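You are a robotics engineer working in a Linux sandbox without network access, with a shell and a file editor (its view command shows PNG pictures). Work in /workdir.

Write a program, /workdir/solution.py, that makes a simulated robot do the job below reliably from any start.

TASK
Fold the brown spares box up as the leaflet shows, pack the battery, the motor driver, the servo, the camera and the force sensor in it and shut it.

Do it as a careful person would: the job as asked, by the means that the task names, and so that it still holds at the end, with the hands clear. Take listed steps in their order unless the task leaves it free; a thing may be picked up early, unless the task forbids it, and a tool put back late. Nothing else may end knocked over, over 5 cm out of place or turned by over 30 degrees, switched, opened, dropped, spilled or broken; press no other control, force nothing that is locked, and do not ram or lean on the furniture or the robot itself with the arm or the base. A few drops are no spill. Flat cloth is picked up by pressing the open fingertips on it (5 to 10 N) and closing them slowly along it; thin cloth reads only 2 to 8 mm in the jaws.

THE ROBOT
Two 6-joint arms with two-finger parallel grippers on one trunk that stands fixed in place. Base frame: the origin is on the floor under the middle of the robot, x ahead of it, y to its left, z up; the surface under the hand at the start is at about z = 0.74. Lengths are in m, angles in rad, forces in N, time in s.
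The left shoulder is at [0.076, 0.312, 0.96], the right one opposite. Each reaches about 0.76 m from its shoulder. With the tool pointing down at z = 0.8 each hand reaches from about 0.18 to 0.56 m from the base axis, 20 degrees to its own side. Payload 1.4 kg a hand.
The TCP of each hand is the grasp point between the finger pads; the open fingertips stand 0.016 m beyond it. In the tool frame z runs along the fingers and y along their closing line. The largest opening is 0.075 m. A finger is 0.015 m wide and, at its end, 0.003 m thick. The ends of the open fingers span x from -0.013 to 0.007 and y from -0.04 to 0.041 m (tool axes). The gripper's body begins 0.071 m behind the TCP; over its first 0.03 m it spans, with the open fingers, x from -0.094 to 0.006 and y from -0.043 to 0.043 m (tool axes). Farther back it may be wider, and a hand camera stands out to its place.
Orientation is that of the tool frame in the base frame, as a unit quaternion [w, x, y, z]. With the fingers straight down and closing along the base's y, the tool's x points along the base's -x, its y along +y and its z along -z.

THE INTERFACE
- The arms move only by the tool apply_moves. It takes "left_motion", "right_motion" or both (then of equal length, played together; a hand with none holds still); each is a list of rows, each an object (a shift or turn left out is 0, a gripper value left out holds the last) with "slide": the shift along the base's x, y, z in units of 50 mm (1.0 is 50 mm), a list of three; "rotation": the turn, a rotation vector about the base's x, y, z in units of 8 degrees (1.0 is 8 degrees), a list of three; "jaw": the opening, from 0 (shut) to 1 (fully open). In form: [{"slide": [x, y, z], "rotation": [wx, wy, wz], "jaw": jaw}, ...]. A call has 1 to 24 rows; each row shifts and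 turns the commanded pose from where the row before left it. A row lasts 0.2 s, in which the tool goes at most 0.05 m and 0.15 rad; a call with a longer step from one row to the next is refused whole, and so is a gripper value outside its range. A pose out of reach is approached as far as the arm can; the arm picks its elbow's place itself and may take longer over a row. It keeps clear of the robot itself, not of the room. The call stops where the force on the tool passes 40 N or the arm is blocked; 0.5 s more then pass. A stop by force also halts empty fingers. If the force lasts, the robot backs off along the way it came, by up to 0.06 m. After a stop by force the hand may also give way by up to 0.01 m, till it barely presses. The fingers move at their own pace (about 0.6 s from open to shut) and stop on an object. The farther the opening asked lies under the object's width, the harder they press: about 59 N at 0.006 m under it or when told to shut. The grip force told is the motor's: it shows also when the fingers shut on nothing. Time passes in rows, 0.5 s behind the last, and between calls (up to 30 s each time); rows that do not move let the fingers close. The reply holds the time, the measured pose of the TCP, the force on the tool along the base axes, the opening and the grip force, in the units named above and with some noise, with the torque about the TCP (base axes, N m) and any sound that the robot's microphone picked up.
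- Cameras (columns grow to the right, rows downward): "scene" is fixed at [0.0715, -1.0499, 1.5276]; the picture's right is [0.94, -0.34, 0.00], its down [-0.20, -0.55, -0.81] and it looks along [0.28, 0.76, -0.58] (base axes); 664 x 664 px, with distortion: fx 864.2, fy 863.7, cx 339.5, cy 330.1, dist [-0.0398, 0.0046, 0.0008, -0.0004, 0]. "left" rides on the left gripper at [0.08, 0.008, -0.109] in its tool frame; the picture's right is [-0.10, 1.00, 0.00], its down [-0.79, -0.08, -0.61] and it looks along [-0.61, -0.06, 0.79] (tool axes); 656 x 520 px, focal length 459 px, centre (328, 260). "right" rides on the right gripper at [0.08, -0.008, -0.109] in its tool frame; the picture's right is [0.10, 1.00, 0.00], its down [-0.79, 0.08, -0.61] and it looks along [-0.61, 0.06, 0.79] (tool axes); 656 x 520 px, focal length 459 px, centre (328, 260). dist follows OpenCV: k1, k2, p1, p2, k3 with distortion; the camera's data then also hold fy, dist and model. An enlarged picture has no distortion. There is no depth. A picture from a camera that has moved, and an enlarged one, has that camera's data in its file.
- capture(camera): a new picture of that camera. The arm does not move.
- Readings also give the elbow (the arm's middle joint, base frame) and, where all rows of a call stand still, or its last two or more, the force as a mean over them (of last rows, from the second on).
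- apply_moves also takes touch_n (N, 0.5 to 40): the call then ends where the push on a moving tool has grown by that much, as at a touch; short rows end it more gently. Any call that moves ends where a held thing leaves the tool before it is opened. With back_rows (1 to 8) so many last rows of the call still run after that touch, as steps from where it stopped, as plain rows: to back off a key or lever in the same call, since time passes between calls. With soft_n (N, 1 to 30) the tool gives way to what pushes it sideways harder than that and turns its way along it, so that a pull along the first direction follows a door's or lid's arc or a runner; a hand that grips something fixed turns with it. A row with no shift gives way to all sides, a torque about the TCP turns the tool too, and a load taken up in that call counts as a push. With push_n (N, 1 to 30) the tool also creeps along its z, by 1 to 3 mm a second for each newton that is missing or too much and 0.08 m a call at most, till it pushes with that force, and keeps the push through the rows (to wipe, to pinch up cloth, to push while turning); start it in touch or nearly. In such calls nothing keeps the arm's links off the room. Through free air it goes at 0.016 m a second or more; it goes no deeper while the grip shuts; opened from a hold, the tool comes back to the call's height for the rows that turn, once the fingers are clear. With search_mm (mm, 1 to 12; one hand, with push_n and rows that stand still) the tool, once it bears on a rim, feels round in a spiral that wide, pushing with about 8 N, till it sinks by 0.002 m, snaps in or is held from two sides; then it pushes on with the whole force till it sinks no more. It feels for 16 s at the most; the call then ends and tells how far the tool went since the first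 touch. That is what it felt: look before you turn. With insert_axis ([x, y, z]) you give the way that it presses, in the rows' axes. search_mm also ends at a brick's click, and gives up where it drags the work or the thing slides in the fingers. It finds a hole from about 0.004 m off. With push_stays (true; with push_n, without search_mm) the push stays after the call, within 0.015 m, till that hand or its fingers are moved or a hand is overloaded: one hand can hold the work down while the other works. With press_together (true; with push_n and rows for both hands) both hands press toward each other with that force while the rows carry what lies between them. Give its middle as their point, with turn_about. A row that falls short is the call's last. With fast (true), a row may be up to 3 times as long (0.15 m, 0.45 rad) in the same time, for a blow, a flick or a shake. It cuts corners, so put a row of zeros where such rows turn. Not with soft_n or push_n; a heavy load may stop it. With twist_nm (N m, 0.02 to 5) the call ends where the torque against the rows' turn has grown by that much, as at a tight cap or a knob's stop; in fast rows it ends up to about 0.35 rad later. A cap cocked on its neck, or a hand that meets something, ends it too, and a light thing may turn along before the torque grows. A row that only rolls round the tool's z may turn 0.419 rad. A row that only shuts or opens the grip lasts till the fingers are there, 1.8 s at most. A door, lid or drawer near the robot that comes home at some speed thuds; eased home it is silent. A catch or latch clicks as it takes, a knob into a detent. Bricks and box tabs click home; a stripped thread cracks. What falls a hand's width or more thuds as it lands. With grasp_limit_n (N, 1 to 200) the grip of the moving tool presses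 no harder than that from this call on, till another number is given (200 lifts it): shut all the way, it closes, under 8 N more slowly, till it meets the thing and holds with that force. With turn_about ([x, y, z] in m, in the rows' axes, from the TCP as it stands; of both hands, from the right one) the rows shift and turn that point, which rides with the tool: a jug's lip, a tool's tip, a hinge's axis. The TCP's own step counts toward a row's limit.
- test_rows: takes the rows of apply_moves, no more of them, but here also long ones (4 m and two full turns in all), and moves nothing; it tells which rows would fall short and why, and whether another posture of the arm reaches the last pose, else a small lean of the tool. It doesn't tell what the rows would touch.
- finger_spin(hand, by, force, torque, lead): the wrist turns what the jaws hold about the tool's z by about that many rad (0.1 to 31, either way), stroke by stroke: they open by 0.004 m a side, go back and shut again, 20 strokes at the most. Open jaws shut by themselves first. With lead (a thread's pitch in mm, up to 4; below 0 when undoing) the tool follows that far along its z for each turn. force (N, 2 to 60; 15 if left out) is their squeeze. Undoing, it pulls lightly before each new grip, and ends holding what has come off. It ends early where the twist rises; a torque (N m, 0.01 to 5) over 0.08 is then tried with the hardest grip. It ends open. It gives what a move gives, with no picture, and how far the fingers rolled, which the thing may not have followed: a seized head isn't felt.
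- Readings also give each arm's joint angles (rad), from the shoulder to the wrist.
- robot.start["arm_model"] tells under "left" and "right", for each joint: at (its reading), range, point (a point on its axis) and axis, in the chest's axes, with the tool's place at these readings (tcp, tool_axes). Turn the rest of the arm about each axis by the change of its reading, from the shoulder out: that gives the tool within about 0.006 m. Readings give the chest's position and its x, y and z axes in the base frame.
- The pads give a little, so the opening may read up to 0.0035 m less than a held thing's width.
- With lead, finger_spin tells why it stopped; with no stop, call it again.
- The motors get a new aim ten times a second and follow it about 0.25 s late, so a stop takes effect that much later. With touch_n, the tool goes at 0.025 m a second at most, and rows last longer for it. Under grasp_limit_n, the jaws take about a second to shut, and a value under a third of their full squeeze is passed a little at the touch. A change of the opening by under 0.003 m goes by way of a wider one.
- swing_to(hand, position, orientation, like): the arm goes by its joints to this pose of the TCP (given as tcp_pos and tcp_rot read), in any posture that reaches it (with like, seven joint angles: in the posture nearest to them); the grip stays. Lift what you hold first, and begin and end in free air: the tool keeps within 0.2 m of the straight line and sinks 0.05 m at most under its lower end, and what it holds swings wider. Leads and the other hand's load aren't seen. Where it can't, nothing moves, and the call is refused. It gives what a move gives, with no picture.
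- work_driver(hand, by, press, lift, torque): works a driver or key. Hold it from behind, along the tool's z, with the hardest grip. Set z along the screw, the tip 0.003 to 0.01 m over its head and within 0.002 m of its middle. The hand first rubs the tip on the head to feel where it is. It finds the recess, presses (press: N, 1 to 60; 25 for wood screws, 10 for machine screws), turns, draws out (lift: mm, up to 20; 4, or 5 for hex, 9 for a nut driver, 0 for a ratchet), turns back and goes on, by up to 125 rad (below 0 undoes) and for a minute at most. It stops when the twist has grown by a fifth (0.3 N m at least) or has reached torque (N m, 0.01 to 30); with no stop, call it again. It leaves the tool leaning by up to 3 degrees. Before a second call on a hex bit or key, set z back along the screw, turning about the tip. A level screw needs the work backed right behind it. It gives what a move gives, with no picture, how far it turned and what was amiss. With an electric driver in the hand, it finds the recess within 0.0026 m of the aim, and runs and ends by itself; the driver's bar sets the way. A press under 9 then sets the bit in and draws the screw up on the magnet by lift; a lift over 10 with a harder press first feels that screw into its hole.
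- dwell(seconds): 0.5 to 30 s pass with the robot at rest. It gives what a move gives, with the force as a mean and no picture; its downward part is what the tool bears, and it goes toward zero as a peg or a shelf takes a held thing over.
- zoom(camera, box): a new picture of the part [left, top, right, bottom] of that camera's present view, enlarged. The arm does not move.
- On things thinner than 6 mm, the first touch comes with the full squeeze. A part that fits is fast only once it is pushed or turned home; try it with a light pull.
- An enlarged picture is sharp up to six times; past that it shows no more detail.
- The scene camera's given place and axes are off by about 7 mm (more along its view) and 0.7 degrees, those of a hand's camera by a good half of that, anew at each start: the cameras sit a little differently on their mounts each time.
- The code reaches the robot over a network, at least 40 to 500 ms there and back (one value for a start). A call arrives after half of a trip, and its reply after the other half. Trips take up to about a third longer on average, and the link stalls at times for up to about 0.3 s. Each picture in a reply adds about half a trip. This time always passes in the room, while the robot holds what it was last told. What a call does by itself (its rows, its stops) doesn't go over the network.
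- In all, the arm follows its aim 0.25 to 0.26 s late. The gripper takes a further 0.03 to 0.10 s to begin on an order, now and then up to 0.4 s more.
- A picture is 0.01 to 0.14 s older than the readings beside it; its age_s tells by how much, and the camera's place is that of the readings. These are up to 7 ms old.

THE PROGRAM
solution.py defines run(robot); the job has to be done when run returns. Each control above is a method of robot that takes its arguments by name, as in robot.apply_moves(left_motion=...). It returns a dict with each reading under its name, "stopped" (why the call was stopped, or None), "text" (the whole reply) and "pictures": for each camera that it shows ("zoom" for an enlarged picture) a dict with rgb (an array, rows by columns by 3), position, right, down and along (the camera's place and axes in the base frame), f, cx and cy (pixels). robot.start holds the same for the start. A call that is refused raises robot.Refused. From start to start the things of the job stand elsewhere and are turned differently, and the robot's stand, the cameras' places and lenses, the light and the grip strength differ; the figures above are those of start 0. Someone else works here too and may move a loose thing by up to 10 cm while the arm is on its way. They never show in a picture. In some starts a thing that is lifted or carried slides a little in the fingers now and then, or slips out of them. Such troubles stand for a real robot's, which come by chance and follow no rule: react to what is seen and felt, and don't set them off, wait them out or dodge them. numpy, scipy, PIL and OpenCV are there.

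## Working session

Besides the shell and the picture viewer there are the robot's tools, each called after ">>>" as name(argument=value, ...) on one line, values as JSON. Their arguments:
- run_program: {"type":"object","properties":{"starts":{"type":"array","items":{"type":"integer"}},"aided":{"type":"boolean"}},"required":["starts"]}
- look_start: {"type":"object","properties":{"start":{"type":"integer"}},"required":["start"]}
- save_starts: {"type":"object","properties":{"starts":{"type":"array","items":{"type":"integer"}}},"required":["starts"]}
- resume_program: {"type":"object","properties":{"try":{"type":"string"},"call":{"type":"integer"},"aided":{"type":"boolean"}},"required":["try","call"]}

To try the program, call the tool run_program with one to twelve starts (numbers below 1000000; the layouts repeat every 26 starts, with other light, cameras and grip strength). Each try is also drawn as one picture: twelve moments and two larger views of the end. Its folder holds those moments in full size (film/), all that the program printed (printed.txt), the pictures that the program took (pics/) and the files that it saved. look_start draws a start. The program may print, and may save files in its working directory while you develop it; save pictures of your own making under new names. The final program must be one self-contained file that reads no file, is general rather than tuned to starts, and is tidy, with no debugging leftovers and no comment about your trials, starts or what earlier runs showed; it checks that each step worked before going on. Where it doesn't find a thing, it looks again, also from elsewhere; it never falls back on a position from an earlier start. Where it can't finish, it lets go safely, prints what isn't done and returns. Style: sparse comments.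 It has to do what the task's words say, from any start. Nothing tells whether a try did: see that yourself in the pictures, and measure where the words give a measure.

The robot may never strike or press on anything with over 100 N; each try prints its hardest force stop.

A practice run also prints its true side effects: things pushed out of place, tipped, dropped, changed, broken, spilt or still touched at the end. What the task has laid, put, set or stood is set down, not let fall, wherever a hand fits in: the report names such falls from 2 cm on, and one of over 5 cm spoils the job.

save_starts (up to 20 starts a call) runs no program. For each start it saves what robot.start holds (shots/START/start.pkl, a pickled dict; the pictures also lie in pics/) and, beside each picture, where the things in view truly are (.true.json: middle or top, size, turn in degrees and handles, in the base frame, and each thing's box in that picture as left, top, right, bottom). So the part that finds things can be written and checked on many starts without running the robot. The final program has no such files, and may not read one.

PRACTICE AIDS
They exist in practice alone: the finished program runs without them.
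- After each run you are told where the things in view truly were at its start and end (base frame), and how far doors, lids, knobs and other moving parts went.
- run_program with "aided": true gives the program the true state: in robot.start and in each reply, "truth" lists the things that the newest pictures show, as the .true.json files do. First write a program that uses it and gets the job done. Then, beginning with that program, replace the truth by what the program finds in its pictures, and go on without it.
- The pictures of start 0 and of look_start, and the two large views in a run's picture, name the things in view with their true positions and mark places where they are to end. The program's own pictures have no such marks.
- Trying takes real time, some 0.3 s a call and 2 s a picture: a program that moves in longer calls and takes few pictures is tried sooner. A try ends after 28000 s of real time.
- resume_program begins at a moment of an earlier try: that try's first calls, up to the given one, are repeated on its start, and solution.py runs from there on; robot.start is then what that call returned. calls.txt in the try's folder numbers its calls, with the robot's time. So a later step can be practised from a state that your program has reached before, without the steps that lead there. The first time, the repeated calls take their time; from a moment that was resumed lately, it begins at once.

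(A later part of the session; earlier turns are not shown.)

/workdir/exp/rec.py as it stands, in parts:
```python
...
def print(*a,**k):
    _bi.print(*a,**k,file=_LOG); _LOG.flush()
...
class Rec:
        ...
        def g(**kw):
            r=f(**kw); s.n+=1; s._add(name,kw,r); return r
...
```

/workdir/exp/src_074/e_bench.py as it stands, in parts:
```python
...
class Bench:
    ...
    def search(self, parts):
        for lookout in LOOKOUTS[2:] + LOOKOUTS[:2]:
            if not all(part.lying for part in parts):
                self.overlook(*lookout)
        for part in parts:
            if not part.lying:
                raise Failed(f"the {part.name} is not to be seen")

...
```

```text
truly, parts that move: brown spares box right side turns from 90 (shut) to 0 (open) degrees: 0 at the start, 0 to 1.4 on the way, 1.4 at the end; brown spares box right back ear turns from 90 (shut) to 0 (open) degrees: 0 at the start, 0 to 0.2 on the way, 0.2 at the end; brown spares box right front ear turns from 90 (shut) to 0 (open) degrees: -0 at the start, -0 to 0.2 on the way, 0.1 at the end; brown spares box back wall turns from 90 (shut) to 0 (open) degrees: -0 at the start, -0.5 to 0.2 on the way, -0.1 at the end; brown spares box right lid wing turns from 90 (shut) to 0 (open) degrees: 0 at the start, 0 to 45.2 on the way, 9.1 at the end; brown spares box lid turns from 90 (shut) to 0 (open) degrees: 0 at the start, -0.1 to 0.4 on the way, 0.2 at the end; brown spares box front wall turns from 90 (shut) to 0 (open) degrees: -0 at the start, -0.8 to 0.4 on the way, -0.4 at the end; brown spares box wall top turns from 90 (shut) to 0 (open) degrees: -0 at the start, -1.4 to 1.2 on the way, -0.5 at the end

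start 6: the program ran to its end; ended at 270 s after 150 calls; force stops 0; side effects: spares lid is still touched; spares right dust is still touched; picture: runs/075_start6/film.png
truly, at the start (base frame, m): brown spares box middle [0.493, -0.056, 0.741], turned 5.0 degrees; battery middle [0.562, 0.362, 0.749], turned 32.0 degrees; brown spares box inside top [0.493, -0.054, 0.743], turned 5.0 degrees; motor driver middle [0.703, 0.38, 0.749], turned 8.0 degrees; servo middle [0.323, -0.168, 0.75], turned 46.0 degrees; camera middle [0.313, -0.285, 0.75], turned -98.0 degrees; force sensor middle [0.356, 0.337, 0.749], turned 55.0 degrees; brown spares box left side middle [0.378, -0.065, 0.741], turned to 0.0 degrees (shut 90.0, open 0.0); brown spares box left front ear middle [0.387, -0.177, 0.741], turned to -0.0 degrees (shut 90.0, open 0.0); brown spares box left back ear middle [0.369, 0.044, 0.741], turned to 0.0 degrees (shut 90.0, open 0.0); brown spares box front wall middle [0.502, -0.166, 0.741], turned to -0.0 degrees (shut 90.0, open 0.0); brown spares box wall top middle [0.505, -0.193, 0.741], turned to -0.0 degrees (shut 90.0, open 0.0); brown spares box back wall middle [0.484, 0.055, 0.741], turned to -0.0 degrees (shut 90.0, open 0.0); brown spares box left lid wing middle [0.369, 0.154, 0.741], turned to 0.0 degrees (shut 90.0, open 0.0); brown spares box inner wall middle [0.507, -0.22, 0.741], turned to 0.0 degrees (shut 90.0, open 0.0); brown spares box lid flap middle [0.466, 0.26, 0.741], turned to 0.0 degrees (shut 90.0, open 0.0)
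truly, at the end (base frame, m): brown spares box middle [0.473, -0.067, 0.742], turned 6.0 degrees; battery middle [0.562, 0.362, 0.749], turned 32.0 degrees; brown spares box inside top [0.472, -0.065, 0.743], turned 6.0 degrees; motor driver middle [0.703, 0.38, 0.749], turned 8.0 degrees; servo middle [0.317, -0.169, 0.75], turned 46.0 degrees; camera middle [0.313, -0.285, 0.75], turned -98.0 degrees; force sensor middle [0.356, 0.337, 0.749], turned 55.0 degrees; brown spares box right lid wing middle [0.553, 0.163, 0.742], turned to 1.2 degrees (shut 90.0, open 0.0); brown spares box inner wall middle [0.491, -0.23, 0.748], turned to 15.0 degrees (shut 90.0, open 0.0); brown spares box wall top middle [0.488, -0.204, 0.742], turned to 2.1 degrees (shut 90.0, open 0.0); brown spares box front wall middle [0.485, -0.177, 0.742], turned to -0.7 degrees (shut 90.0, open 0.0); brown spares box lid middle [0.449, 0.148, 0.741], turned to 0.1 degrees (shut 90.0, open 0.0); brown spares box lid flap middle [0.438, 0.246, 0.751], turned to 27.6 degrees (shut 90.0, open 0.0); brown spares box left front ear middle [0.37, -0.192, 0.743], turned to 0.2 degrees (shut 90.0, open 0.0); brown spares box right front ear middle [0.6, -0.166, 0.742], turned to 0.1 degrees (shut 90.0, open 0.0); brown spares box back wall middle [0.46, 0.043, 0.742], turned to 0.0 degrees (shut 90.0, open 0.0)
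truly, parts that move: brown spares box left side turns from 90 (shut) to 0 (open) degrees: 0 at the start, 0 to 1 on the way, 0.8 at the end; brown spares box left front ear turns from 90 (shut) to 0 (open) degrees: -0 at the start, -0 to 0.2 on the way, 0.2 at the end; brown spares box left back ear turns from 90 (shut) to 0 (open) degrees: 0 at the start, 0 to 0.1 on the way, 0.1 at the end; brown spares box front wall turns from 90 (shut) to 0 (open) degrees: -0 at the start, -1.6 to 0.1 on the way, -0.7 at the end; brown spares box wall top turns from 90 (shut) to 0 (open) degrees: -0 at the start, -0 to 16.2 on the way, 2.1 at the end; brown spares box back wall turns from 90 (shut) to 0 (open) degrees: -0 at the start, -0.2 to 0.1 on the way, 0 at the end; brown spares box left lid wing turns from 90 (shut) to 0 (open) degrees: 0 at the start, 0 to 10.2 on the way, 0.9 at the end; brown spares box inner wall turns from 90 (shut) to 0 (open) degrees: 0 at the start, -1.4 to 42.1 on the way, 15 at the end

start 7: the program ran to its end; ended at 270 s after 193 calls; force stops 1, the hardest at 42 N; side effects: none; picture: runs/075_start7/film.png
truly, at the start (base frame, m): brown spares box middle [0.429, -0.003, 0.741], turned 4.0 degrees; battery middle [0.605, 0.455, 0.749], turned 95.0 degrees; brown spares box inside top [0.428, -0.001, 0.743], turned 4.0 degrees; motor driver middle [0.534, 0.351, 0.749], turned -92.0 degrees; servo middle [0.293, -0.195, 0.75], turned -96.0 degrees; camera middle [0.519, -0.249, 0.75], turned -110.0 degrees; force sensor middle [0.336, 0.433, 0.749], turned -4.0 degrees; brown spares box left lid wing middle [0.309, 0.209, 0.741], turned to 0.0 degrees (shut 90.0, open 0.0); brown spares box lid middle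 [0.415, 0.213, 0.741], turned to 0.0 degrees (shut 90.0, open 0.0); brown spares box left back ear middle [0.306, 0.099, 0.741], turned to 0.0 degrees (shut 90.0, open 0.0); brown spares box lid flap middle [0.408, 0.313, 0.741], turned to 0.0 degrees (shut 90.0, open 0.0); brown spares box back wall middle [0.421, 0.107, 0.741], turned to -0.0 degrees (shut 90.0, open 0.0); brown spares box right lid wing middle [0.52, 0.223, 0.741], turned to 0.0 degrees (shut 90.0, open 0.0); brown spares box left side middle [0.313, -0.011, 0.741], turned to 0.0 degrees (shut 90.0, open 0.0); brown spares box right back ear middle [0.537, 0.114, 0.741], turned to 0.0 degrees (shut 90.0, open 0.0); top tool chest drawer middle [0.611, -0.7, 0.872], slid to 0.0 (shut 0.0, open 0.375)
truly, at the end (base frame, m): brown spares box middle [0.411, 0.003, 0.742], turned 2.0 degrees; battery middle [0.605, 0.455, 0.749], turned 95.0 degrees; brown spares box inside top [0.411, 0.004, 0.743], turned 2.0 degrees; motor driver middle [0.534, 0.351, 0.749], turned -92.0 degrees; servo middle [0.293, -0.195, 0.75], turned -96.0 degrees; camera middle [0.519, -0.249, 0.75], turned -110.0 degrees; brown spares box right side middle [0.527, 0.007, 0.742], turned to 0.2 degrees (shut 90.0, open 0.0); brown spares box right lid wing middle [0.508, 0.226, 0.742], turned to 0.2 degrees (shut 90.0, open 0.0); brown spares box right front ear middle [0.531, -0.105, 0.742], turned to 0.4 degrees (shut 90.0, open 0.0); brown spares box lid middle [0.403, 0.219, 0.741], turned to 0.0 degrees (shut 90.0, open 0.0); brown spares box right back ear middle [0.522, 0.117, 0.742], turned to 0.3 degrees (shut 90.0, open 0.0); brown spares box lid flap middle [0.399, 0.319, 0.747], turned to 16.1 degrees (shut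 90.0, open 0.0); spares box leaflet middle [0.733, -0.031, 0.873], turned -85.0 degrees; brown spares box back wall middle [0.407, 0.113, 0.742], turned to -0.0 degrees (shut 90.0, open 0.0); brown spares box front wall middle [0.416, -0.108, 0.742], turned to 0.2 degrees (shut 90.0, open 0.0); brown spares box wall top middle [0.417, -0.135, 0.742], turned to 2.2 degrees (shut 90.0, open 0.0)
truly, parts that move: brown spares box left lid wing turns from 90 (shut) to 0 (open) degrees: 0 at the start, 0 to 49.4 on the way, 17 at the end; brown spares box lid turns from 90 (shut) to 0 (open) degrees: 0 at the start, -0.1 to 0.2 on the way, 0 at the end; brown spares box left back ear turns from 90 (shut) to 0 (open) degrees: 0 at the start, 0 to 0.1 on the way, 0.1 at the end; brown spares box lid flap turns from 90 (shut) to 0 (open) degrees: 0 at the start, 0 to 46 on the way, 16.1 at the end; brown spares box back wall turns from 90 (shut) to 0 (open) degrees: -0 at the start, -0.1 to 0.3 on the way, -0 at the end; brown spares box right lid wing turns from 90 (shut) to 0 (open) degrees: 0 at the start, 0 to 0.7 on the way, 0.2 at the end; brown spares box left side turns from 90 (shut) to 0 (open) degrees: 0 at the start, 0 to 3.4 on the way, 3.4 at the end; brown spares box right back ear turns from 90 (shut) to 0 (open) degrees: 0 at the start, 0 to 0.3 on the way, 0.3 at the end

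start 8: the program ran to its end; ended at 274 s after 145 calls; force stops 0; side effects: none; picture: runs/075_start8/film.png
truly, at the start (base frame, m): brown spares box middle [0.458, 0.011, 0.741], turned 12.0 degrees; battery middle [0.361, 0.413, 0.749], turned 129.0 degrees; brown spares box inside top [0.458, 0.013, 0.743], turned 12.0 degrees; motor driver middle [0.624, 0.203, 0.749], turned 121.0 degrees; servo middle [0.35, -0.261, 0.75], turned 132.0 degrees; camera middle [0.512, -0.279, 0.75], turned -151.0 degrees; force sensor middle [0.483, 0.374, 0.749], turned -61.0 degrees; brown spares box left front ear middle [0.368, -0.123, 0.741], turned to -0.0 degrees (shut 90.0, open 0.0); brown spares box left side middle [0.345, -0.013, 0.741], turned to 0.0 degrees (shut 90.0, open 0.0); brown spares box left back ear middle [0.322, 0.095, 0.741], turned to 0.0 degrees (shut 90.0, open 0.0); brown spares box left lid wing middle [0.31, 0.204, 0.741], turned to 0.0 degrees (shut 90.0, open 0.0); brown spares box front wall middle [0.481, -0.097, 0.741], turned to -0.0 degrees (shut 90.0, open 0.0); brown spares box wall top middle [0.487, -0.124, 0.741], turned to -0.0 degrees (shut 90.0, open 0.0); brown spares box inner wall middle [0.492, -0.15, 0.741], turned to 0.0 degrees (shut 90.0, open 0.0); brown spares box back wall middle [0.435, 0.119, 0.741], turned to -0.0 degrees (shut 90.0, open 0.0); brown spares box lid middle [0.413, 0.223, 0.741], turned to 0.0 degrees (shut 90.0, open 0.0)
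truly, at the end (base frame, m): brown spares box middle [0.439, 0.005, 0.742], turned 11.0 degrees; battery middle [0.35, 0.421, 0.749], turned 136.0 degrees; brown spares box inside top [0.439, 0.006, 0.743], turned 11.0 degrees; motor driver middle [0.624, 0.203, 0.749], turned 121.0 degrees; servo middle [0.35, -0.261, 0.75], turned 132.0 degrees; camera middle [0.512, -0.279, 0.75], turned -151.0 degrees; force sensor middle [0.483, 0.374, 0.749], turned -61.0 degrees; brown spares box inner wall middle [0.471, -0.157, 0.748], turned to 12.8 degrees (shut 90.0, open 0.0); brown spares box lid flap middle [0.379, 0.315, 0.746], turned to 13.6 degrees (shut 90.0, open 0.0); brown spares box wall top middle [0.466, -0.131, 0.742], turned to 3.3 degrees (shut 90.0, open 0.0); brown spares box front wall middle [0.461, -0.104, 0.742], turned to -1.0 degrees (shut 90.0, open 0.0); brown spares box left front ear middle [0.348, -0.128, 0.742], turned to 0.1 degrees (shut 90.0, open 0.0); brown spares box lid middle [0.398, 0.217, 0.741], turned to 0.0 degrees (shut 90.0, open 0.0); brown spares box right front ear middle [0.574, -0.084, 0.742], turned to 0.0 degrees (shut 90.0, open 0.0); brown spares box left lid wing middle [0.296, 0.2, 0.75], turned to 28.2 degrees (shut 90.0, open 0.0); brown spares box right lid wing middle [0.501, 0.24, 0.742], turned to 0.2 degrees (shut 90.0, open 0.0)
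truly, parts that move: brown spares box left front ear turns from 90 (shut) to 0 (open) degrees: -0 at the start, -0 to 0.1 on the way, 0.1 at the end; brown spares box left side turns from 90 (shut) to 0 (open) degrees: 0 at the start, 0 to 7.8 on the way, 0.4 at the end; brown spares box left back ear turns from 90 (shut) to 0 (open) degrees: 0 at the start, 0 to 0.1 on the way, 0.1 at the end; brown spares box left lid wing turns from 90 (shut) to 0 (open) degrees: 0 at the start, 0 to 64.4 on the way, 28.2 at the end; brown spares box front wall turns from 90 (shut) to 0 (open) degrees: -0 at the start, -2.2 to 0.1 on the way, -1 at the end; brown spares box wall top turns from 90 (shut) to 0 (open) degrees: -0 at the start, -0 to 17.2 on the way, 3.3 at the end; brown spares box inner wall turns from 90 (shut) to 0 (open) degrees: 0 at the start, -1.4 to 41 on the way, 12.8 at the end; brown spares box back wall turns from 90 (shut) to 0 (open) degrees: -0 at the start, -0.2 to 0.1 on the way, 0 at the end

start 9: the program ran to its end; ended at 273 s after 151 calls; force stops 0; side effects: none; picture: runs/075_start9/film.png
truly, at the start (base frame, m): brown spares box middle [0.382, 0.043, 0.741], turned 6.0 degrees; brown spares box inside top [0.381, 0.045, 0.743], turned 6.0 degrees; motor driver middle [0.209, 0.203, 0.749], turned 73.0 degrees; servo middle [0.228, -0.105, 0.75], turned -87.0 degrees; camera middle [0.234, -0.226, 0.75], turned 179.0 degrees; force sensor middle [0.52, 0.401, 0.749], turned -164.0 degrees; brown spares box left side middle [0.267, 0.03, 0.741], turned to 0.0 degrees (shut 90.0, open 0.0); brown spares box left front ear middle [0.279, -0.081, 0.741], turned to -0.0 degrees (shut 90.0, open 0.0); brown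 spares box left back ear middle [0.254, 0.14, 0.741], turned to 0.0 degrees (shut 90.0, open 0.0); brown spares box front wall middle [0.394, -0.067, 0.741], turned to -0.0 degrees (shut 90.0, open 0.0); brown spares box wall top middle [0.397, -0.094, 0.741], turned to -0.0 degrees (shut 90.0, open 0.0); brown spares box back wall middle [0.369, 0.154, 0.741], turned to -0.0 degrees (shut 90.0, open 0.0); brown spares box lid middle [0.357, 0.258, 0.741], turned to 0.0 degrees (shut 90.0, open 0.0); brown spares box inner wall middle [0.4, -0.121, 0.741], turned to 0.0 degrees (shut 90.0, open 0.0); brown spares box left lid wing middle [0.252, 0.25, 0.741], turned to 0.0 degrees (shut 90.0, open 0.0); brown spares box lid flap middle [0.346, 0.359, 0.741], turned to 0.0 degrees (shut 90.0, open 0.0)
truly, at the end (base frame, m): brown spares box middle [0.373, 0.026, 0.742], turned 8.0 degrees; brown spares box inside top [0.372, 0.028, 0.743], turned 8.0 degrees; motor driver middle [0.198, 0.199, 0.749], turned 86.0 degrees; servo middle [0.228, -0.105, 0.75], turned -87.0 degrees; camera middle [0.234, -0.226, 0.75], turned 179.0 degrees; brown spares box right lid wing middle [0.448, 0.258, 0.742], turned to 0.2 degrees (shut 90.0, open 0.0); brown spares box inner wall middle [0.395, -0.137, 0.742], turned to -0.4 degrees (shut 90.0, open 0.0); brown spares box wall top middle [0.391, -0.111, 0.742], turned to 0.9 degrees (shut 90.0, open 0.0); brown spares box front wall middle [0.387, -0.083, 0.742], turned to -0.0 degrees (shut 90.0, open 0.0); brown spares box lid middle [0.344, 0.241, 0.741], turned to 0.0 degrees (shut 90.0, open 0.0); brown spares box right back ear middle [0.472, 0.151, 0.742], turned to 0.2 degrees (shut 90.0, open 0.0); brown spares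 box left front ear middle [0.275, -0.1, 0.752], turned to -0.0 degrees (shut 90.0, open 0.0); brown spares box lid flap middle [0.331, 0.339, 0.749], turned to 22.3 degrees (shut 90.0, open 0.0); brown spares box right front ear middle [0.502, -0.07, 0.742], turned to 0.1 degrees (shut 90.0, open 0.0); brown spares box back wall middle [0.358, 0.136, 0.742], turned to 0.0 degrees (shut 90.0, open 0.0); brown spares box left side middle [0.26, 0.011, 0.752], turned to 25.5 degrees (shut 90.0, open 0.0)
truly, parts that move: brown spares box left side turns from 90 (shut) to 0 (open) degrees: 0 at the start, 0 to 61.6 on the way, 25.5 at the end; brown spares box left front ear turns from 90 (shut) to 0 (open) degrees: -0 at the start, -0 to -0 on the way, -0 at the end; brown spares box left back ear turns from 90 (shut) to 0 (open) degrees: 0 at the start, 0 to 0.1 on the way, 0 at the end; brown spares box front wall turns from 90 (shut) to 0 (open) degrees: -0 at the start, -0.1 to 0.2 on the way, -0 at the end; brown spares box wall top turns from 90 (shut) to 0 (open) degrees: -0 at the start, -0 to 0.9 on the way, 0.9 at the end; brown spares box back wall turns from 90 (shut) to 0 (open) degrees: -0 at the start, -0.1 to 0.2 on the way, 0 at the end; brown spares box lid turns from 90 (shut) to 0 (open) degrees: 0 at the start, -0.1 to 0.1 on the way, 0 at the end; brown spares box inner wall turns from 90 (shut) to 0 (open) degrees: 0 at the start, -0.4 to 0 on the way, -0.4 at the end

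start 10: the program ran to its end; ended at 255 s after 184 calls; force stops 0; side effects: none; picture: runs/075_start10/film.png
truly, at the start (base frame, m): brown spares box middle [0.488, -0.067, 0.741], turned -10.0 degrees; battery middle [0.377, 0.331, 0.749], turned 14.0 degrees; motor driver middle [0.647, 0.394, 0.749], turned -5.0 degrees; servo middle [0.356, -0.32, 0.75], turned -7.0 degrees; camera middle [0.499, -0.322, 0.75], turned -155.0 degrees; force sensor middle [0.727, 0.311, 0.749], turned 101.0 degrees; brown spares box inner wall middle [0.461, -0.23, 0.741], turned to 0.0 degrees (shut 90.0, open 0.0); brown spares box left front ear middle [0.355, -0.159, 0.741], turned to -0.0 degrees (shut 90.0, open 0.0); brown spares box wall top middle [0.465, -0.203, 0.741], turned to -0.0 degrees (shut 90.0, open 0.0); brown spares box front wall middle [0.47, -0.176, 0.741], turned to -0.0 degrees (shut 90.0, open 0.0)
truly, at the end (base frame, m): brown spares box middle [0.456, -0.068, 0.741], turned -11.0 degrees; battery middle [0.377, 0.331, 0.749], turned 14.0 degrees; brown spares box inside top [0.457, -0.066, 0.743], turned -11.0 degrees; motor driver middle [0.647, 0.394, 0.749], turned -5.0 degrees; servo middle [0.356, -0.32, 0.75], turned -7.0 degrees; camera middle [0.499, -0.322, 0.75], turned -155.0 degrees; force sensor middle [0.727, 0.311, 0.749], turned 101.0 degrees; brown spares box right side middle [0.57, -0.09, 0.747], turned to 12.1 degrees (shut 90.0, open 0.0); brown spares box lid flap middle [0.517, 0.243, 0.742], turned to 0.8 degrees (shut 90.0, open 0.0); brown spares box right front ear middle [0.548, -0.2, 0.747], turned to 0.3 degrees (shut 90.0, open 0.0); brown spares box front wall middle [0.436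, -0.177, 0.742], turned to 0.2 degrees (shut 90.0, open 0.0); brown spares box lid middle [0.497, 0.144, 0.742], turned to -0.0 degrees (shut 90.0, open 0.0); brown spares box right back ear middle [0.59, 0.018, 0.747], turned to 0.4 degrees (shut 90.0, open 0.0); brown spares box wall top middle [0.43, -0.204, 0.742], turned to -1.0 degrees (shut 90.0, open 0.0); brown spares box left lid wing middle [0.394, 0.167, 0.742], turned to 0.3 degrees (shut 90.0, open 0.0); brown spares box inner wall middle [0.425, -0.23, 0.746], turned to 10.7 degrees (shut 90.0, open 0.0)
truly, parts that move: brown spares box inner wall turns from 90 (shut) to 0 (open) degrees: 0 at the start, -0.4 to 37.4 on the way, 10.7 at the end; brown spares box left front ear turns from 90 (shut) to 0 (open) degrees: -0 at the start, -0 to 0.4 on the way, 0.4 at the end; brown spares box wall top turns from 90 (shut) to 0 (open) degrees: -0 at the start, -2.5 to 3.6 on the way, -1 at the end; brown spares box front wall turns from 90 (shut) to 0 (open) degrees: -0 at the start, -1 to 0.3 on the way, 0.2 at the end; brown spares box left lid wing turns from 90 (shut) to 0 (open) degrees: 0 at the start, 0 to 1.3 on the way, 0.3 at the end; brown spares box left back ear turns from 90 (shut) to 0 (open) degrees: 0 at the start, 0 to 0.1 on the way, 0 at the end; brown spares box left side turns from 90 (shut) to 0 (open) degrees: 0 at the start, 0 to 18.7 on the way, 3 at the end; brown spares box lid flap turns from 90 (shut) to 0 (open) degrees: 0 at the start, 0 to 9.2 on the way, 0.8 at the end

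start 11: the program ran to its end; ended at 271 s after 134 calls; force stops 0; side effects: spares lid is still touched; spares right dust is still touched; picture: runs/075_start11/film.png
truly, at the start (base frame, m): brown spares box middle [0.404, 0.109, 0.741], turned -8.0 degrees; battery middle [0.535, 0.482, 0.749], turned -136.0 degrees; brown spares box inside top [0.404, 0.111, 0.743], turned -8.0 degrees; motor driver middle [0.654, 0.443, 0.749], turned 128.0 degrees; servo middle [0.401, -0.208, 0.75], turned 82.0 degrees; camera middle [0.492, -0.148, 0.75], turned 75.0 degrees; force sensor middle [0.388, 0.479, 0.749], turned -84.0 degrees; brown spares box left front ear middle [0.274, 0.014, 0.741], turned to -0.0 degrees (shut 90.0, open 0.0); brown spares box inner wall middle [0.381, -0.054, 0.741], turned to 0.0 degrees (shut 90.0, open 0.0); brown spares box wall top middle [0.384, -0.027, 0.741], turned to -0.0 degrees (shut 90.0, open 0.0); brown spares box front wall middle [0.388, 0.0, 0.741], turned to -0.0 degrees (shut 90.0, open 0.0); brown spares box left side middle [0.289, 0.126, 0.741], turned to 0.0 degrees (shut 90.0, open 0.0); brown spares box right front ear middle [0.502, -0.018, 0.741], turned to -0.0 degrees (shut 90.0, open 0.0); brown spares box left back ear middle [0.305, 0.235, 0.741], turned to 0.0 degrees (shut 90.0, open 0.0); brown spares box right side middle [0.518, 0.093, 0.741], turned to 0.0 degrees (shut 90.0, open 0.0); brown spares box lid flap middle [0.448, 0.424, 0.741], turned to 0.0 degrees (shut 90.0, open 0.0)
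truly, at the end (base frame, m): brown spares box middle [0.395, 0.1, 0.742], turned -7.0 degrees; motor driver middle [0.654, 0.443, 0.749], turned 128.0 degrees; servo middle [0.401, -0.208, 0.75], turned 82.0 degrees; camera middle [0.492, -0.148, 0.75], turned 75.0 degrees; force sensor middle [0.388, 0.48, 0.749], turned -85.0 degrees; brown spares box right lid wing middle [0.519, 0.307, 0.756], turned to 49.6 degrees (shut 90.0, open 0.0); brown spares box lid middle [0.42, 0.315, 0.741], turned to 0.1 degrees (shut 90.0, open 0.0); brown spares box lid flap middle [0.432, 0.413, 0.75], turned to 26.8 degrees (shut 90.0, open 0.0); brown spares box right back ear middle [0.522, 0.196, 0.742], turned to 0.2 degrees (shut 90.0, open 0.0); brown spares box back wall middle [0.408, 0.21, 0.742], turned to 0.0 degrees (shut 90.0, open 0.0); brown spares box left lid wing middle [0.315, 0.331, 0.742], turned to 0.8 degrees (shut 90.0, open 0.0); brown spares box right side middle [0.509, 0.087, 0.742], turned to 0.1 degrees (shut 90.0, open 0.0); brown spares box left back ear middle [0.293, 0.223, 0.742], turned to 0.2 degrees (shut 90.0, open 0.0); brown spares box inner wall middle [0.375, -0.062, 0.752], turned to 17.9 degrees (shut 90.0, open 0.0); brown spares box left side middle [0.28, 0.114, 0.742], turned to 0.1 degrees (shut 90.0, open 0.0); brown spares box wall top middle [0.378, -0.037, 0.742], turned to 5.9 degrees (shut 90.0, open 0.0)
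truly, parts that move: brown spares box left front ear turns from 90 (shut) to 0 (open) degrees: -0 at the start, -0 to -0 on the way, 0 at the end; brown spares box inner wall turns from 90 (shut) to 0 (open) degrees: 0 at the start, -1.4 to 42.8 on the way, 17.9 at the end; brown spares box wall top turns from 90 (shut) to 0 (open) degrees: -0 at the start, -0 to 24.2 on the way, 5.9 at the end; brown spares box front wall turns from 90 (shut) to 0 (open) degrees: -0 at the start, -2.6 to -0 on the way, -1 at the end; brown spares box left side turns from 90 (shut) to 0 (open) degrees: 0 at the start, 0 to 0.1 on the way, 0.1 at the end; brown spares box right front ear turns from 90 (shut) to 0 (open) degrees: -0 at the start, -0 to -0 on the way, 0 at the end; brown spares box left back ear turns from 90 (shut) to 0 (open) degrees: 0 at the start, 0 to 0.2 on the way, 0.2 at the end; brown spares box right side turns from 90 (shut) to 0 (open) degrees: 0 at the start, 0 to 0.1 on the way, 0.1 at the end

start 12: the program ran to its end; ended at 258 s after 190 calls; force stops 1, the hardest at 48 N; side effects: none; picture: runs/075_start12/film.png
truly, at the start (base frame, m): brown spares box middle [0.377, 0.036, 0.741], turned 21.0 degrees; battery middle [0.303, 0.406, 0.749], turned -165.0 degrees; brown spares box inside top [0.376, 0.037, 0.743], turned 21.0 degrees; motor driver middle [0.572, 0.326, 0.749], turned 171.0 degrees; servo middle [0.243, -0.243, 0.75], turned -152.0 degrees; camera middle [0.323, -0.25, 0.75], turned -32.0 degrees; force sensor middle [0.274, 0.534, 0.749], turned 72.0 degrees; brown spares box lid middle [0.299, 0.238, 0.741], turned to 0.0 degrees (shut 90.0, open 0.0); brown spares box lid flap middle [0.263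, 0.332, 0.741], turned to 0.0 degrees (shut 90.0, open 0.0); brown spares box right lid wing middle [0.397, 0.278, 0.741], turned to 0.0 degrees (shut 90.0, open 0.0); brown spares box back wall middle [0.337, 0.139, 0.741], turned to -0.0 degrees (shut 90.0, open 0.0); brown spares box left lid wing middle [0.2, 0.203, 0.741], turned to 0.0 degrees (shut 90.0, open 0.0); socket middle [0.49, -0.621, 0.974], turned -92.0 degrees; brown spares box right back ear middle [0.445, 0.18, 0.741], turned to 0.0 degrees (shut 90.0, open 0.0); brown spares box left back ear middle [0.23, 0.097, 0.741], turned to 0.0 degrees (shut 90.0, open 0.0); brown spares box left front ear middle [0.309, -0.111, 0.741], turned to -0.0 degrees (shut 90.0, open 0.0)
truly, at the end (base frame, m): brown spares box middle [0.389, 0.035, 0.741], turned 19.0 degrees; battery middle [0.297, 0.41, 0.749], turned -166.0 degrees; brown spares box inside top [0.389, 0.036, 0.743], turned 19.0 degrees; servo middle [0.243, -0.243, 0.75], turned -152.0 degrees; camera middle [0.323, -0.25, 0.75], turned -32.0 degrees; force sensor middle [0.274, 0.534, 0.749], turned 72.0 degrees; brown spares box right side middle [0.499, 0.072, 0.742], turned to 0.2 degrees (shut 90.0, open 0.0); brown spares box right back ear middle [0.464, 0.176, 0.742], turned to 0.7 degrees (shut 90.0, open 0.0); brown spares box right front ear middle [0.535, -0.035, 0.742], turned to 0.4 degrees (shut 90.0, open 0.0); brown spares box back wall middle [0.354, 0.14, 0.742], turned to 0.0 degrees (shut 90.0, open 0.0); brown spares box front wall middle [0.425, -0.07, 0.742], turned to 0.3 degrees (shut 90.0, open 0.0); brown spares box right lid wing middle [0.419, 0.276, 0.742], turned to 0.7 degrees (shut 90.0, open 0.0); brown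 spares box wall top middle [0.434, -0.096, 0.742], turned to 2.8 degrees (shut 90.0, open 0.0); brown spares box inner wall middle [0.442, -0.12, 0.751], turned to 17.8 degrees (shut 90.0, open 0.0); spares box leaflet middle [0.754, 0.078, 0.873], turned -85.0 degrees; brown spares box lid middle [0.32, 0.24, 0.742], turned to -0.0 degrees (shut 90.0, open 0.0)
truly, parts that move: brown spares box lid turns from 90 (shut) to 0 (open) degrees: 0 at the start, -0.3 to 0.2 on the way, -0 at the end; brown spares box lid flap turns from 90 (shut) to 0 (open) degrees: 0 at the start, 0 to 0.7 on the way, 0.3 at the end; brown spares box right lid wing turns from 90 (shut) to 0 (open) degrees: 0 at the start, 0 to 0.8 on the way, 0.7 at the end; brown spares box back wall turns from 90 (shut) to 0 (open) degrees: -0 at the start, -0.1 to 0.3 on the way, 0 at the end; brown spares box left lid wing turns from 90 (shut) to 0 (open) degrees: 0 at the start, 0 to 0.3 on the way, 0.3 at the end; brown spares box right back ear turns from 90 (shut) to 0 (open) degrees: 0 at the start, 0 to 0.7 on the way, 0.7 at the end; brown spares box left back ear turns from 90 (shut) to 0 (open) degrees: 0 at the start, 0 to 0 on the way, 0 at the end; brown spares box left front ear turns from 90 (shut) to 0 (open) degrees: -0 at the start, -0 to -0 on the way, -0 at the end
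```

```bash
cd /workdir; grep -a "^Q" runs/075_start7/log.txt | cut -c3- | awk '/^==/{n=0} {if(/^bite/)n++; if(n<=2||/^==/||/^roll/)print}' | head -64
```

```text
== left side left seat 25 force 4 press 16 split 0 lean 38
land a=0 r-2.8 w74.7 g0 F-1,19 cop39 heel-20,2.7 box0
bite a=0 r-2.0 w54.4 g16 F3,20 cop-17 heel-3,1.0 box4
roll a=1 r38.2 w44.7 g0 F0,13 cop-22 heel1,2.6 box4
rest seen 1 a=1 r1.2 w74.0 g0 F3,24 cop-31 heel0,0.7 box4
bite a=1 r-2.1 w48.6 g22 F6,26 cop-23 heel4,0.7 box6
roll a=0 r37.8 w32.9 g0 F-2,13 cop-21 heel9,3.3 box8
rest seen 0 a=0 r0.9 w74.6 g0 F3,21 cop-35 heel8,1.0 box8
roll a=3 r37.6 w32.1 g0 F-4,12 cop-14 heel15,3.1 box12
roll a=3 r38.1 w19.0 g0 F-6,9 cop2 heel28,4.2 box22
== left wing left seat 15 force 15 press 21 split 1 lean 38
land a=0 r-2.7 w74.3 g0 F-3,20 cop42 heel-24,0.4 box0
bite a=0 r-2.4 w59.2 g9 F-0,24 cop6 heel-14,-0.4 box3
  .. a=11 r4.9 w58.7 g15 F3,17 cop-41 heel-15,-0.1 box3
  .. a=8 r15.8 w50.9 g0 F-0,15 cop-24 heel-10,0.6 box2
  .. a=8 r26.8 w47.7 g0 F-0,14 cop-28 heel-10,0.7 box3
roll a=8 r38.1 w43.4 g0 F-6,14 cop-21 heel-10,1.1 box3
rest seen 8 a=8 r1.1 w74.7 g0 F2,18 cop-36 heel-8,0.3 box3
bite a=8 r-2.4 w52.9 g1 F3,14 cop-28 heel-7,-0.2 box3
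  .. a=17 r4.4 w51.7 g10 F2,13 cop-38 heel-6,0.4 box3
  .. a=19 r16.2 w37.8 g2 F1,12 cop-30 heel4,0.9 box2
  .. a=12 r27.4 w35.1 g0 F-3,11 cop-19 heel3,1.2 box2
roll a=12 r38.5 w35.0 g0 F1,9 cop-16 heel3,1.8 box2
rest seen 13 a=11 r2.1 w74.3 g0 F3,23 cop-34 heel4,0.1 box2
roll a=46 r37.5 w36.4 g9 F-5,18 cop-35 heel6,0.9 box2
roll a=49 r37.4 w36.4 g11 F-4,17 cop-34 heel8,1.1 box3
== flap left seat 25 force 6 press 16 split 0 lean 38
land a=0 r-3.5 w74.5 g0 F-2,18 cop34 heel-29,0.8 box0
bite a=1 r-2.7 w53.5 g14 F3,16 cop-26 heel-14,-1.0 box2
roll a=0 r38.5 w43.1 g0 F-1,9 cop-16 heel-9,1.3 box3
rest seen 0 a=0 r1.0 w74.3 g0 F3,10 cop-36 heel-10,0.0 box3
bite a=0 r-2.7 w48.6 g11 F3,14 cop-29 heel-8,-0.7 box3
roll a=0 r37.9 w34.6 g0 F0,7 cop-25 heel-2,2.0 box4
rest seen 0 a=0 r1.3 w74.7 g0 F3,11 cop-34 heel-3,-0.3 box4
roll a=4 r37.5 w30.6 g0 F-0,8 cop-21 heel2,1.9 box5
roll a=46 r38.1 w36.5 g5 F-2,10 cop-37 heel5,1.5 box4
== inner wall right seat 25 force 10 press 16 split 1 lean 38
land a=-0 r-3.0 w75.1 g0 F-1,14 cop36 heel-22,2.9 box0
bite a=-0 r-2.9 w53.0 g12 F2,16 cop-16 heel-7,1.4 box1
  .. a=4 r4.4 w53.0 g10 F2,18 cop-37 heel-6,1.5 box1
  .. a=10 r14.8 w52.4 g8 F1,19 cop-40 heel-7,1.6 box1
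  .. a=-1 r26.8 w44.1 g0 F-2,16 cop-29 heel-3,2.2 box0
roll a=-1 r37.9 w42.9 g0 F-5,17 cop-28 heel-3,2.5 box1
rest seen 2 a=-1 r0.3 w73.7 g0 F4,20 cop-41 heel-4,1.0 box1
bite a=-1 r-2.7 w49.6 g16 F6,22 cop-23 heel-1,0.7 box3
  .. a=6 r4.4 w48.4 g10 F2,19 cop-31 heel1,1.1 box3
  .. a=11 r15.2 w47.8 g9 F2,19 cop-41 heel1,1.7 box3
  .. a=19 r26.9 w47.6 g8 F-1,18 cop-40 heel1,2.1 box3
roll a=31 r38.3 w47.2 g10 F-2,18 cop-39 heel0,2.2 box3
rest seen 11 a=10 r0.3 w74.5 g0 F4,18 cop-45 heel3,1.2 box5
roll a=40 r37.6 w42.8 g9 F-1,16 cop-40 heel5,3.5 box4
roll a=42 r37.4 w42.5 g10 F-3,18 cop-39 heel8,3.2 box5
== right wing left seat 10 force 6 press 11 split 0 lean 38
land a=0 r-4.3 w75.0 g0 F-4,12 cop43 heel-33,0.8 box0
bite a=1 r-3.3 w53.7 g8 F0,12 cop-16 heel-16,-1.6 box0
roll a=0 r37.6 w42.5 g0 F-1,4 cop8 heel-14,2.1 box0
rest seen -0 a=0 r-0.1 w74.3 g0 F-0,9 cop-28 heel-14,-1.3 box1
bite a=0 r-3.2 w53.0 g4 F-2,8 cop-4 heel-12,-1.2 box1
roll a=0 r37.2 w36.6 g0 F3,2 cop-19 heel-10,2.3 box-1
rest seen -0 a=0 r0.4 w74.6 g0 F-1,9 cop-26 heel-12,-1.0 box-1
roll a=0 r37.3 w33.4 g0 F1,7 cop-23 heel-8,1.8 box0
roll a=0 r37.0 w32.5 g0 F2,4 cop-28 heel-5,1.9 box1
== right side right seat 25 force 4 press 16 split 1 lean 38
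land a=0 r-3.8 w73.2 g0 F-7,14 cop54 heel-22,-0.1 box0
```

```bash
cd /workdir && cat > tools/q1.py <<'E'
import re,glob,sys,collections
out=collections.defaultdict(list)
for f in sorted(glob.glob(f'runs/{sys.argv[1]}*/log.txt')):
    cyc=None
    for l in open(f,errors='ignore'):
        if not l.startswith('Q '): continue
        if l.startswith('Q =='):
            m=re.match(r'Q == (.*) (left|right) seat (\d+) force (\d+) press (\d+) split (\d)',l);name=''.join(w[0] for w in m[1].split());key=m.group(4,3,5);continue
        m=re.search(r'a=(-?\d+)(\??) r(\S+) w(\S+) g(\S+) F(\S+) cop(\S+) heel(\S+),',l)
        if not m: continue
        if 'bite' in l: cyc=dict(a0=int(m[1]),heel=int(m[8]),g=m[5],mx=0,w=float(m[4]))
        elif 'rest' in l:
            seen=int(re.search(r'seen (-?\d+)',l)[1])
            out[key].append((cyc['a0'],name,cyc['heel'],cyc['mx'],seen if m[2] else int(m[1]),cyc['w']))
        elif cyc: cyc['mx']=max(cyc['mx'],int(m[1]))
for k in sorted(out,key=lambda k:int(k[0])):
    print('force,seat,press',k)
    print(' flat:',' '.join(f'{n}[{h}]{mx}/{r}' for a,n,h,mx,r,w in sorted(out[k],key=lambda e:e[1]) if a<3 and h<12))
    print(' up:',' '.join(f'{n}{a}[{h}]{mx}/{r}' for a,n,h,mx,r,w in sorted(out[k]) if a>=3))
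E
python3 tools/q1.py 075; grep -l "grasp_limit_n=bite\|grasp_limit_n=force" -r exp
```

```text
force,seat,press ('4', '25', '16')
 flat: iw[-7]1/1 iw[-2]0/0 iw[3]15/5 iw[-6]0/0 iw[0]4/4 iw[-7]0/0 iw[1]2/2 iw[4]6/6 iw[-7]0/-1 iw[2]0/1 iw[7]3/3 ls[-3]1/1 ls[4]0/0 ls[10]3/3 ls[-4]7/0 ls[2]7/1 ls[9]8/1 lw[-14]0/0 lw[-9]0/0 lw[0]1/1 lw[5]1/1 lw[-10]1/1 lw[-3]10/0 lw[6]1/1 rs[-6]9/0 rs[0]9/1 rs[7]0/0 rs[11]0/0 rs[-5]10/0
 up: iw3[12]2/2 iw4[13]37/10 iw5[5]4/4 iw5[7]39/13 iw5[8]38/11
force,seat,press ('6', '10', '11')
 flat: f[-15]0/0 f[-10]0/0 f[-10]1/1 f[-2]0/0 f[-14]9/0 f[-9]9/0 f[-4]8/0 f[2]8/1 f[-16]10/0 f[-11]10/0 f[-7]10/0 f[-5]10/0 f[-15]0/0 f[-10]10/4 iw[-11]0/0 iw[-7]0/0 iw[-2]0/0 iw[1]0/0 ls[-8]0/0 ls[-3]0/0 ls[2]0/0 ls[9]1/1 rw[-14]0/0 rw[-8]0/0 rw[-3]0/0 rw[2]1/1 rw[-16]0/0 rw[-12]0/0 rw[-10]0/0 rw[-7]0/0
 up: f4[-7]14/8 f8[-3]46/17
force,seat,press ('6', '25', '16')
 flat: f[-14]0/0 f[-8]0/0 f[-3]4/4 f[-15]1/1 f[2]19/4 iw[-7]0/-1 iw[-2]22/5 iw[-8]9/-1 iw[-1]17/7 ls[-4]18/2 ls[4]9/3 ls[-4]1/1 ls[4]0/0 lw[-13]0/0 lw[-5]1/1 lw[4]0/0 rs[-6]8/0 rs[8]0/0 rs[3]0/0
 up: f3[-2]1/1 ls3[10]10/3 ls3[14]19/2 f4[7]44/13 f5[2]46/16 iw8[6]40/14 iw10[5]43/17 iw14[7]42/15 iw17[6]29/18
force,seat,press ('10', '25', '16')
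 flat: f[-16]26/15 iw[-8]27/7 iw[-7]10/-1 iw[-1]31/10 iw[-6]0/-1 iw[0]29/9 ls[-2]19/6 ls[-7]2/2 lw[-9]0/0 lw[1]0/0 lw[6]1/1 lw[-13]0/0 lw[-6]0/0 lw[-1]1/1 lw[5]0/0 rw[-14]0/0 rw[-4]42/14
 up: ls4[5]0/0 ls6[3]47/13 iw8[-2]39/15 iw9[6]36/13 iw10[1]40/14 iw13[10]41/13 ls13[9]50/14 f14[-7]52/19 iw14[6]42/15 ls14[11]52/15 f15[-12]38/14 iw16[0]47/18 iw17[4]47/18 f19[-5]58/22
force,seat,press ('15', '15', '21')
 flat: f[-15]40/17 f[-17]16/16 ls[-5]19/10 ls[-7]21/11 lw[-14]11/8 lw[-16]7/7 rs[-4]8/0 rs[6]8/0 rs[-2]19/2 rs[2]42/12 rw[-24]8/8 rw[-19]12/6 rw[-13]24/7
 up: rw6[-17]34/20 lw7[-12]39/25 rw7[-4]45/18 lw8[-7]19/11 rw9[-25]25/25 ls10[0]48/16 ls11[-3]49/17 lw11[4]46/15 lw14[7]49/17 rw14[30]14/2 ls16[4]55/20 f17[-11]53/21 ls17[2]56/22 f18[-14]61/22 f20[-4]59/24 ls20[4]60/24 f22[-6]61/26 ls22[2]62/26 f24[-5]64/27 lw25[-2]63/26 rw25[-21]58/34 f26[-6]66/28 lw26[3]64/28 rw34[-16]72/34
exp/q1.py
exp/src_060/g_fold.py
exp/old_g_fold.txt
```

```bash
cd /workdir && W=140 ./sl 074_start1 257 392 | grep -av "fit" | sed 's/ d [-0-9,]* F/ F/' | awk '/=/||/hold|STOP/||NR>62' | tail -58
```

```text
hold 12 324 0.044 0.0 75
#246 t484 r -81,-57,32 F -2,-5,2 w33.9 | ls=81
#247 t487 r -85,-55,31 F 1,-1,2 w24.9 | ls=79
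#248 t490 r -81,-98,81 F -0,-0,-2 w50.7 | ls=75
hold 7 331 0.076 8.0 75
#251 t497 l -4,30,43 F -0,0,-2 w75.2 | lfe=80
#259 t515 r 80,-57,36 F 3,-13,8 w33.5 | box 392,90,5/tilt2 bw=2 fw=-8 wt=4 iw=2 rs=106 rfe=29
#260 t518 r 83,-55,35 F -2,-13,6 w24.7 | box 393,92,6/tilt1 fw=-5 wt=3 rs=102
#261 t520 r 80,-97,87 F 2,1,-2 w50.1 | box 380,85,-1 bw=0 fw=0 wt=1 rs=83 rfe=12
hold 6 329 0.077 8.0 75
#279 t555 r 80,-57,36 F -5,-5,1 w34.0 | rs=89 rfe=134
#280 t558 r 83,-55,35 F -3,-4,0 w25.5 | rfe=147
#281 t561 r 80,-95,87 F -0,1,-2 w50.7 | rs=82 rfe=82
hold 12 223 0.061 4.0 75
#292 t586 l 80,57,34 F -1,1,-1 w34.2 | rbe=125 rs=86
#293 t590 l 93,55,30 F 3,2,2 w5.5 | rbe=172 rs=90
#294 t592 l 80,97,84 F 2,1,-3 w50.6 | rbe=92 rs=83
hold 12 228 0.030 6.0 None
#300 t616 l -84,57,33 F 2,2,-2 w34.1 | lbe=137
#301 t619 l -96,55,29 F 0,-1,2 w7.1 | lbe=172
#302 t621 l -83,97,81 F 1,-1,-3 w49.8 | lbe=92
#313 t647 l -14,-147,16 F 1,0,0 w40.0 | box 406,78,0 wt=11
#314 t651 l -14,-155,37 F 3,-2,0 w75.2 | box 405,88,0 wt=9
#320 t657 l -14,-155,2 F 1,-3,22 w63.0 | box 405,86,0
#321 t659 l -14,-147,16 F -0,2,23 w47.4 | box 405,89,0 wt=40 iw=15
#322 t662 l -14,-155,37 F -5,4,0 w75.1 | box 403,104,0 lfe=79 fw=-1 wt=13 iw=8
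hold 1 139 0.033 3.34 75
#324 t667 l -0,55,43 F -1,1,2 w75.1 |
#327 t670 l 0,55,3 F 3,1,23 w74.7 | fw=0 rs=73 rfe=78
#328 t673 r -14,-160,58 F 2,1,1 w74.6 |
#331 t677 r -14,-189,5 F -1,0,2 w0.1 |
#332 t678 r -14,-175,5 F -0,-2,0 w0.1 | wt=14
#333 t679 r -14,-163,24 F 1,-3,-2 w0.1 | fw=1 wt=25 iw=14
#334 t681 r -14,-146,42 F -1,-4,-1 w0.1 | fw=8 wt=34 iw=19
#335 t682 r -14,-137,53 F -1,-4,-2 w0.1 | box 403,104,-1 fw=18 wt=37
#336 t683 r -14,-124,55 F -1,-5,3 w20.0 | fw=27 wt=54 iw=24
#337 t684 r -14,-117,56 F -4,-6,3 w39.4 | fw=36 wt=71
#338 t685 r -14,-106,56 F 3,-1,4 w48.0 | lfe=86 fw=47 wt=80 iw=23 rfe=88
#339 t687 r -14,-71,57 F -5,-5,3 w47.3 | lfe=94 fw=80 wt=56 iw=15 rfe=97
#340 t689 r -14,-68,41 F -1,-4,27 w42.7 | lfe=123 fw=96 wt=46 iw=27 rs=77 rfe=120
#341 t689 r -14,-68,41 F -1,-4,26 w42.7 | ls=77 lfe=124 wt=47
#342 t692 r -14,-71,57 F 4,1,-2 w47.1 | lfe=98 fw=86 wt=53 iw=15 rs=75 rfe=100
#343 t693 r -14,-68,41 F 0,-5,27 w43.0 | lfe=118 fw=95 wt=43 iw=34 rs=78 rfe=114
#344 t694 r -14,-68,41 F 0,-5,26 w42.6 | ls=78 wt=45
#345 t696 r -14,-71,57 F -0,-1,1 w46.6 | lfe=95 fw=85 wt=51 iw=18 rs=76 rfe=99
#346 t698 r -14,-68,41 F -1,-5,28 w42.1 | lfe=114 fw=94 wt=36 iw=44 rs=78 rfe=110
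#347 t698 r -14,-68,41 F -1,-5,25 w42.5 | wt=37 iw=45
#348 t700 r -14,-71,57 F 4,2,-2 w47.7 | ls=80 lfe=91 fw=84 wt=48 iw=25 rs=77 rfe=96
#349 t702 r -14,-68,41 F -0,-6,27 w42.1 | lfe=114 fw=94 wt=32 iw=50 rs=79 rfe=108
#350 t703 r -14,-68,41 F 1,-3,26 w42.3 | lfe=112 iw=53
#351 t705 r -14,-71,57 F 3,1,-1 w47.3 | lfe=88 fw=84 wt=45 iw=29 rs=77 rfe=94
#352 t707 r -14,-68,41 F -0,-4,25 w42.0 | box 403,105,-1 lfe=111 fw=93 wt=30 iw=55 rs=79 rfe=106
#353 t708 r -14,-69,41 F -0,-4,25 w42.0 | lfe=109 wt=31 iw=57
STOPPED the inner wall sticks on the ears
#354 t710 l -3,56,80 F -1,1,-2 w74.9 r -14,-69,80 d 0,-2,-2 F 2,1,-1 w53.9 | box 405,142,-2 ls=81 lfe=83 fw=62 wt=44 iw=30 rs=81 rf
#355 t710 l -3,56,80 F 2,0,-2 w74.9 |
#356 t711 r -14,-69,80 F -2,-1,-2 w53.9 |
#358 t717 r -110,-40,131 F 2,2,-0 w75.1 | box 401,144,-3 lfe=80 fw=53 wt=40 iw=28 rfe=82
```

```bash
cd /workdir && for s in 2 5; do echo == $s; grep -a "box" runs/074_start$s/log.txt | grep -av fit | grep -a "fe=\|iw=\|wt=\|fw=\|[lr]s=" | sed 's/ [lr] .*| box [-0-9,]*//' | tr '\n' ';' | cut -c1-1700; echo; done
```

```text
== 2
#53 t116 ls=13;#60 t128 ls=59;#62 t133 ls=29;#68 t143 ls=71;#70 t148 ls=36;#77 t166 ls=102;#79 t173 ls=58;#86 t193 ls=111;#88 t201 ls=62;#94 t214 ls=123;held box 485,5,-6 ls=122 52 25 157;#96 t223 ls=70;#103 t238 lfe=-1 ls=135 lbe=-1;#105 t247 ls=79;#126 t292 rs=9;#134 t305 ls=78 rs=49;#135 t309 rs=26;#142 t318 rs=76;#144 t323 rs=39;#150 t334 rs=120;#152 t340 rs=68;#159 t359 rfe=-3 rs=137 rbe=-3;#161 t366 rfe=-1 rs=79 rbe=-1;#167 t377 rfe=-6 rs=139 rbe=-6;#169 t385 rfe=-0 rs=83 rbe=-0;#177 t406 lfe=146 ls=87;#178 t409 lfe=148 ls=84;#179 t412 lfe=83 ls=77;#190 t442 rfe=134 rs=80;#191 t445 rfe=146;#192 t448 rfe=80 rs=79;#201 t472 ls=71;#203 t480 ls=70 rs=82 rbe=133;#204 t483 rs=90 rbe=172;#205 t486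 rs=81 rbe=92;#216 t516 ls=79 lbe=135;#218 t522 ls=76 lbe=92;#228 t542 wt=12;#241 t568 wt=20 iw=6;#242 t569 fw=11 wt=35 iw=13;#243 t571 fw=22 wt=41;#244 t572 fw=31 wt=70;#245 t573 fw=43 wt=84 iw=11;#246 t574 lfe=94 fw=56 wt=89 iw=10 rfe=87;#247 t576 lfe=100 fw=85 wt=62 iw=6 rfe=94;#248 t578 lfe=106 ls=92 fw=91 wt=87 iw=16 rfe=101;#249 t579 lfe=104 wt=84 iw=24 rfe=100;#250 t581 lfe=92 ls=90 wt=92 iw=39 rfe=91;#251 t586 lfe=90 fw=90 wt=80 iw=100 rfe=90;#252 t588 fw=90;#253 t592 fw=90 iw=99 rs=89;#328 t730 ls=92;

== 5
#44 t99 rs=3;#53 t116 rs=45;#54 t119 rs=21;#60 t129 rs=53;held box 411,68,-176 rs=26 27 38 77;#69 t147 rs=71;#71 t152 rs=37;#92 t197 rs=109;#94 t204 rs=62;#109 t235 rs=127 rbe=-1;#111 t244 rs=71;#117 t257 rs=135 rbe=-2;#119 t266 rs=79 rbe=-1;#126 t281 rs=137 rbe=-5;#128 t291 rs=81 rbe=-1;#144 t329 ls=15;#152 t348 ls=60;#154 t354 ls=30;#169 t398 ls=76;#171 t403 ls=40;#178 t415 ls=54;#179 t420 rs=80 ls=40;#185 t433 ls=125;#187 t441 ls=72;#200 t472 lfe=-4 ls=138 lbe=-4;#202 t482 lfe=-1 ls=81 lbe=-1;#208 t501 rs=75;#210 t510 lfe=132;#211 t513 lfe=144 ls=80;#212 t516 lfe=80 ls=77;#222 t547 rs=83;#223 t550 rs=86;#224 t554 rs=79;#227 t564 rfe=81;#235 t586 rs=83 rbe=132;#236 t589 rs=84 rbe=172;#237 t592 rs=78 rbe=92;#247 t624 ls=81 lbe=125;#248 t628 ls=85 lbe=172;#249 t631 ls=80 lbe=94;#260 t664 wt=12 lfe=76;#261 t668 lfe=72;#268 t679 wt=41 iw=13;#269 t683 fw=-1 wt=14 iw=6 lfe=63;#274 t695 fw=0;#280 t705 fw=2 wt=27 iw=12;#281 t707 fw=12 wt=36 iw=16;#282 t708 fw=22 wt=39;#283 t710 fw=34 wt=62 iw=19 lfe=67 ls=76;#284 t711 fw=48 wt=76 lfe=74 ls=75;#285 t713 rfe=90 fw=64 wt=75 iw=17 lfe=93;#286 t715 rfe=97 fw=86 wt=54 iw=12 lfe=99 ls=76;#287 t717 rs=82 rfe=107 fw=92 wt=46 iw=45 lfe=108 ls=83;#288 t719 rs=84 wt=48 iw=47 ls=84;#289 t720 wt=49 iw=48;#290 t722 rs=83 rfe=89 fw=85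 wt=46 iw=28 lfe=89;#291 t724 rs=86 rfe=95 fw=91 wt=63 iw=51 lfe=95 ls=86;#292 t726 rs=88 rfe=93 wt=80 lfe=93 ls=88;#293 t731 rfe=90 fw=90 wt=70 iw=109 lfe=90;#294 t733 wt=73 iw=107;#295 t735 iw=106;#297 t739 wt=74;#298 t741 wt=79 iw=102;#299 t743 wt=81 iw=99;#300 t748 wt=80;
```

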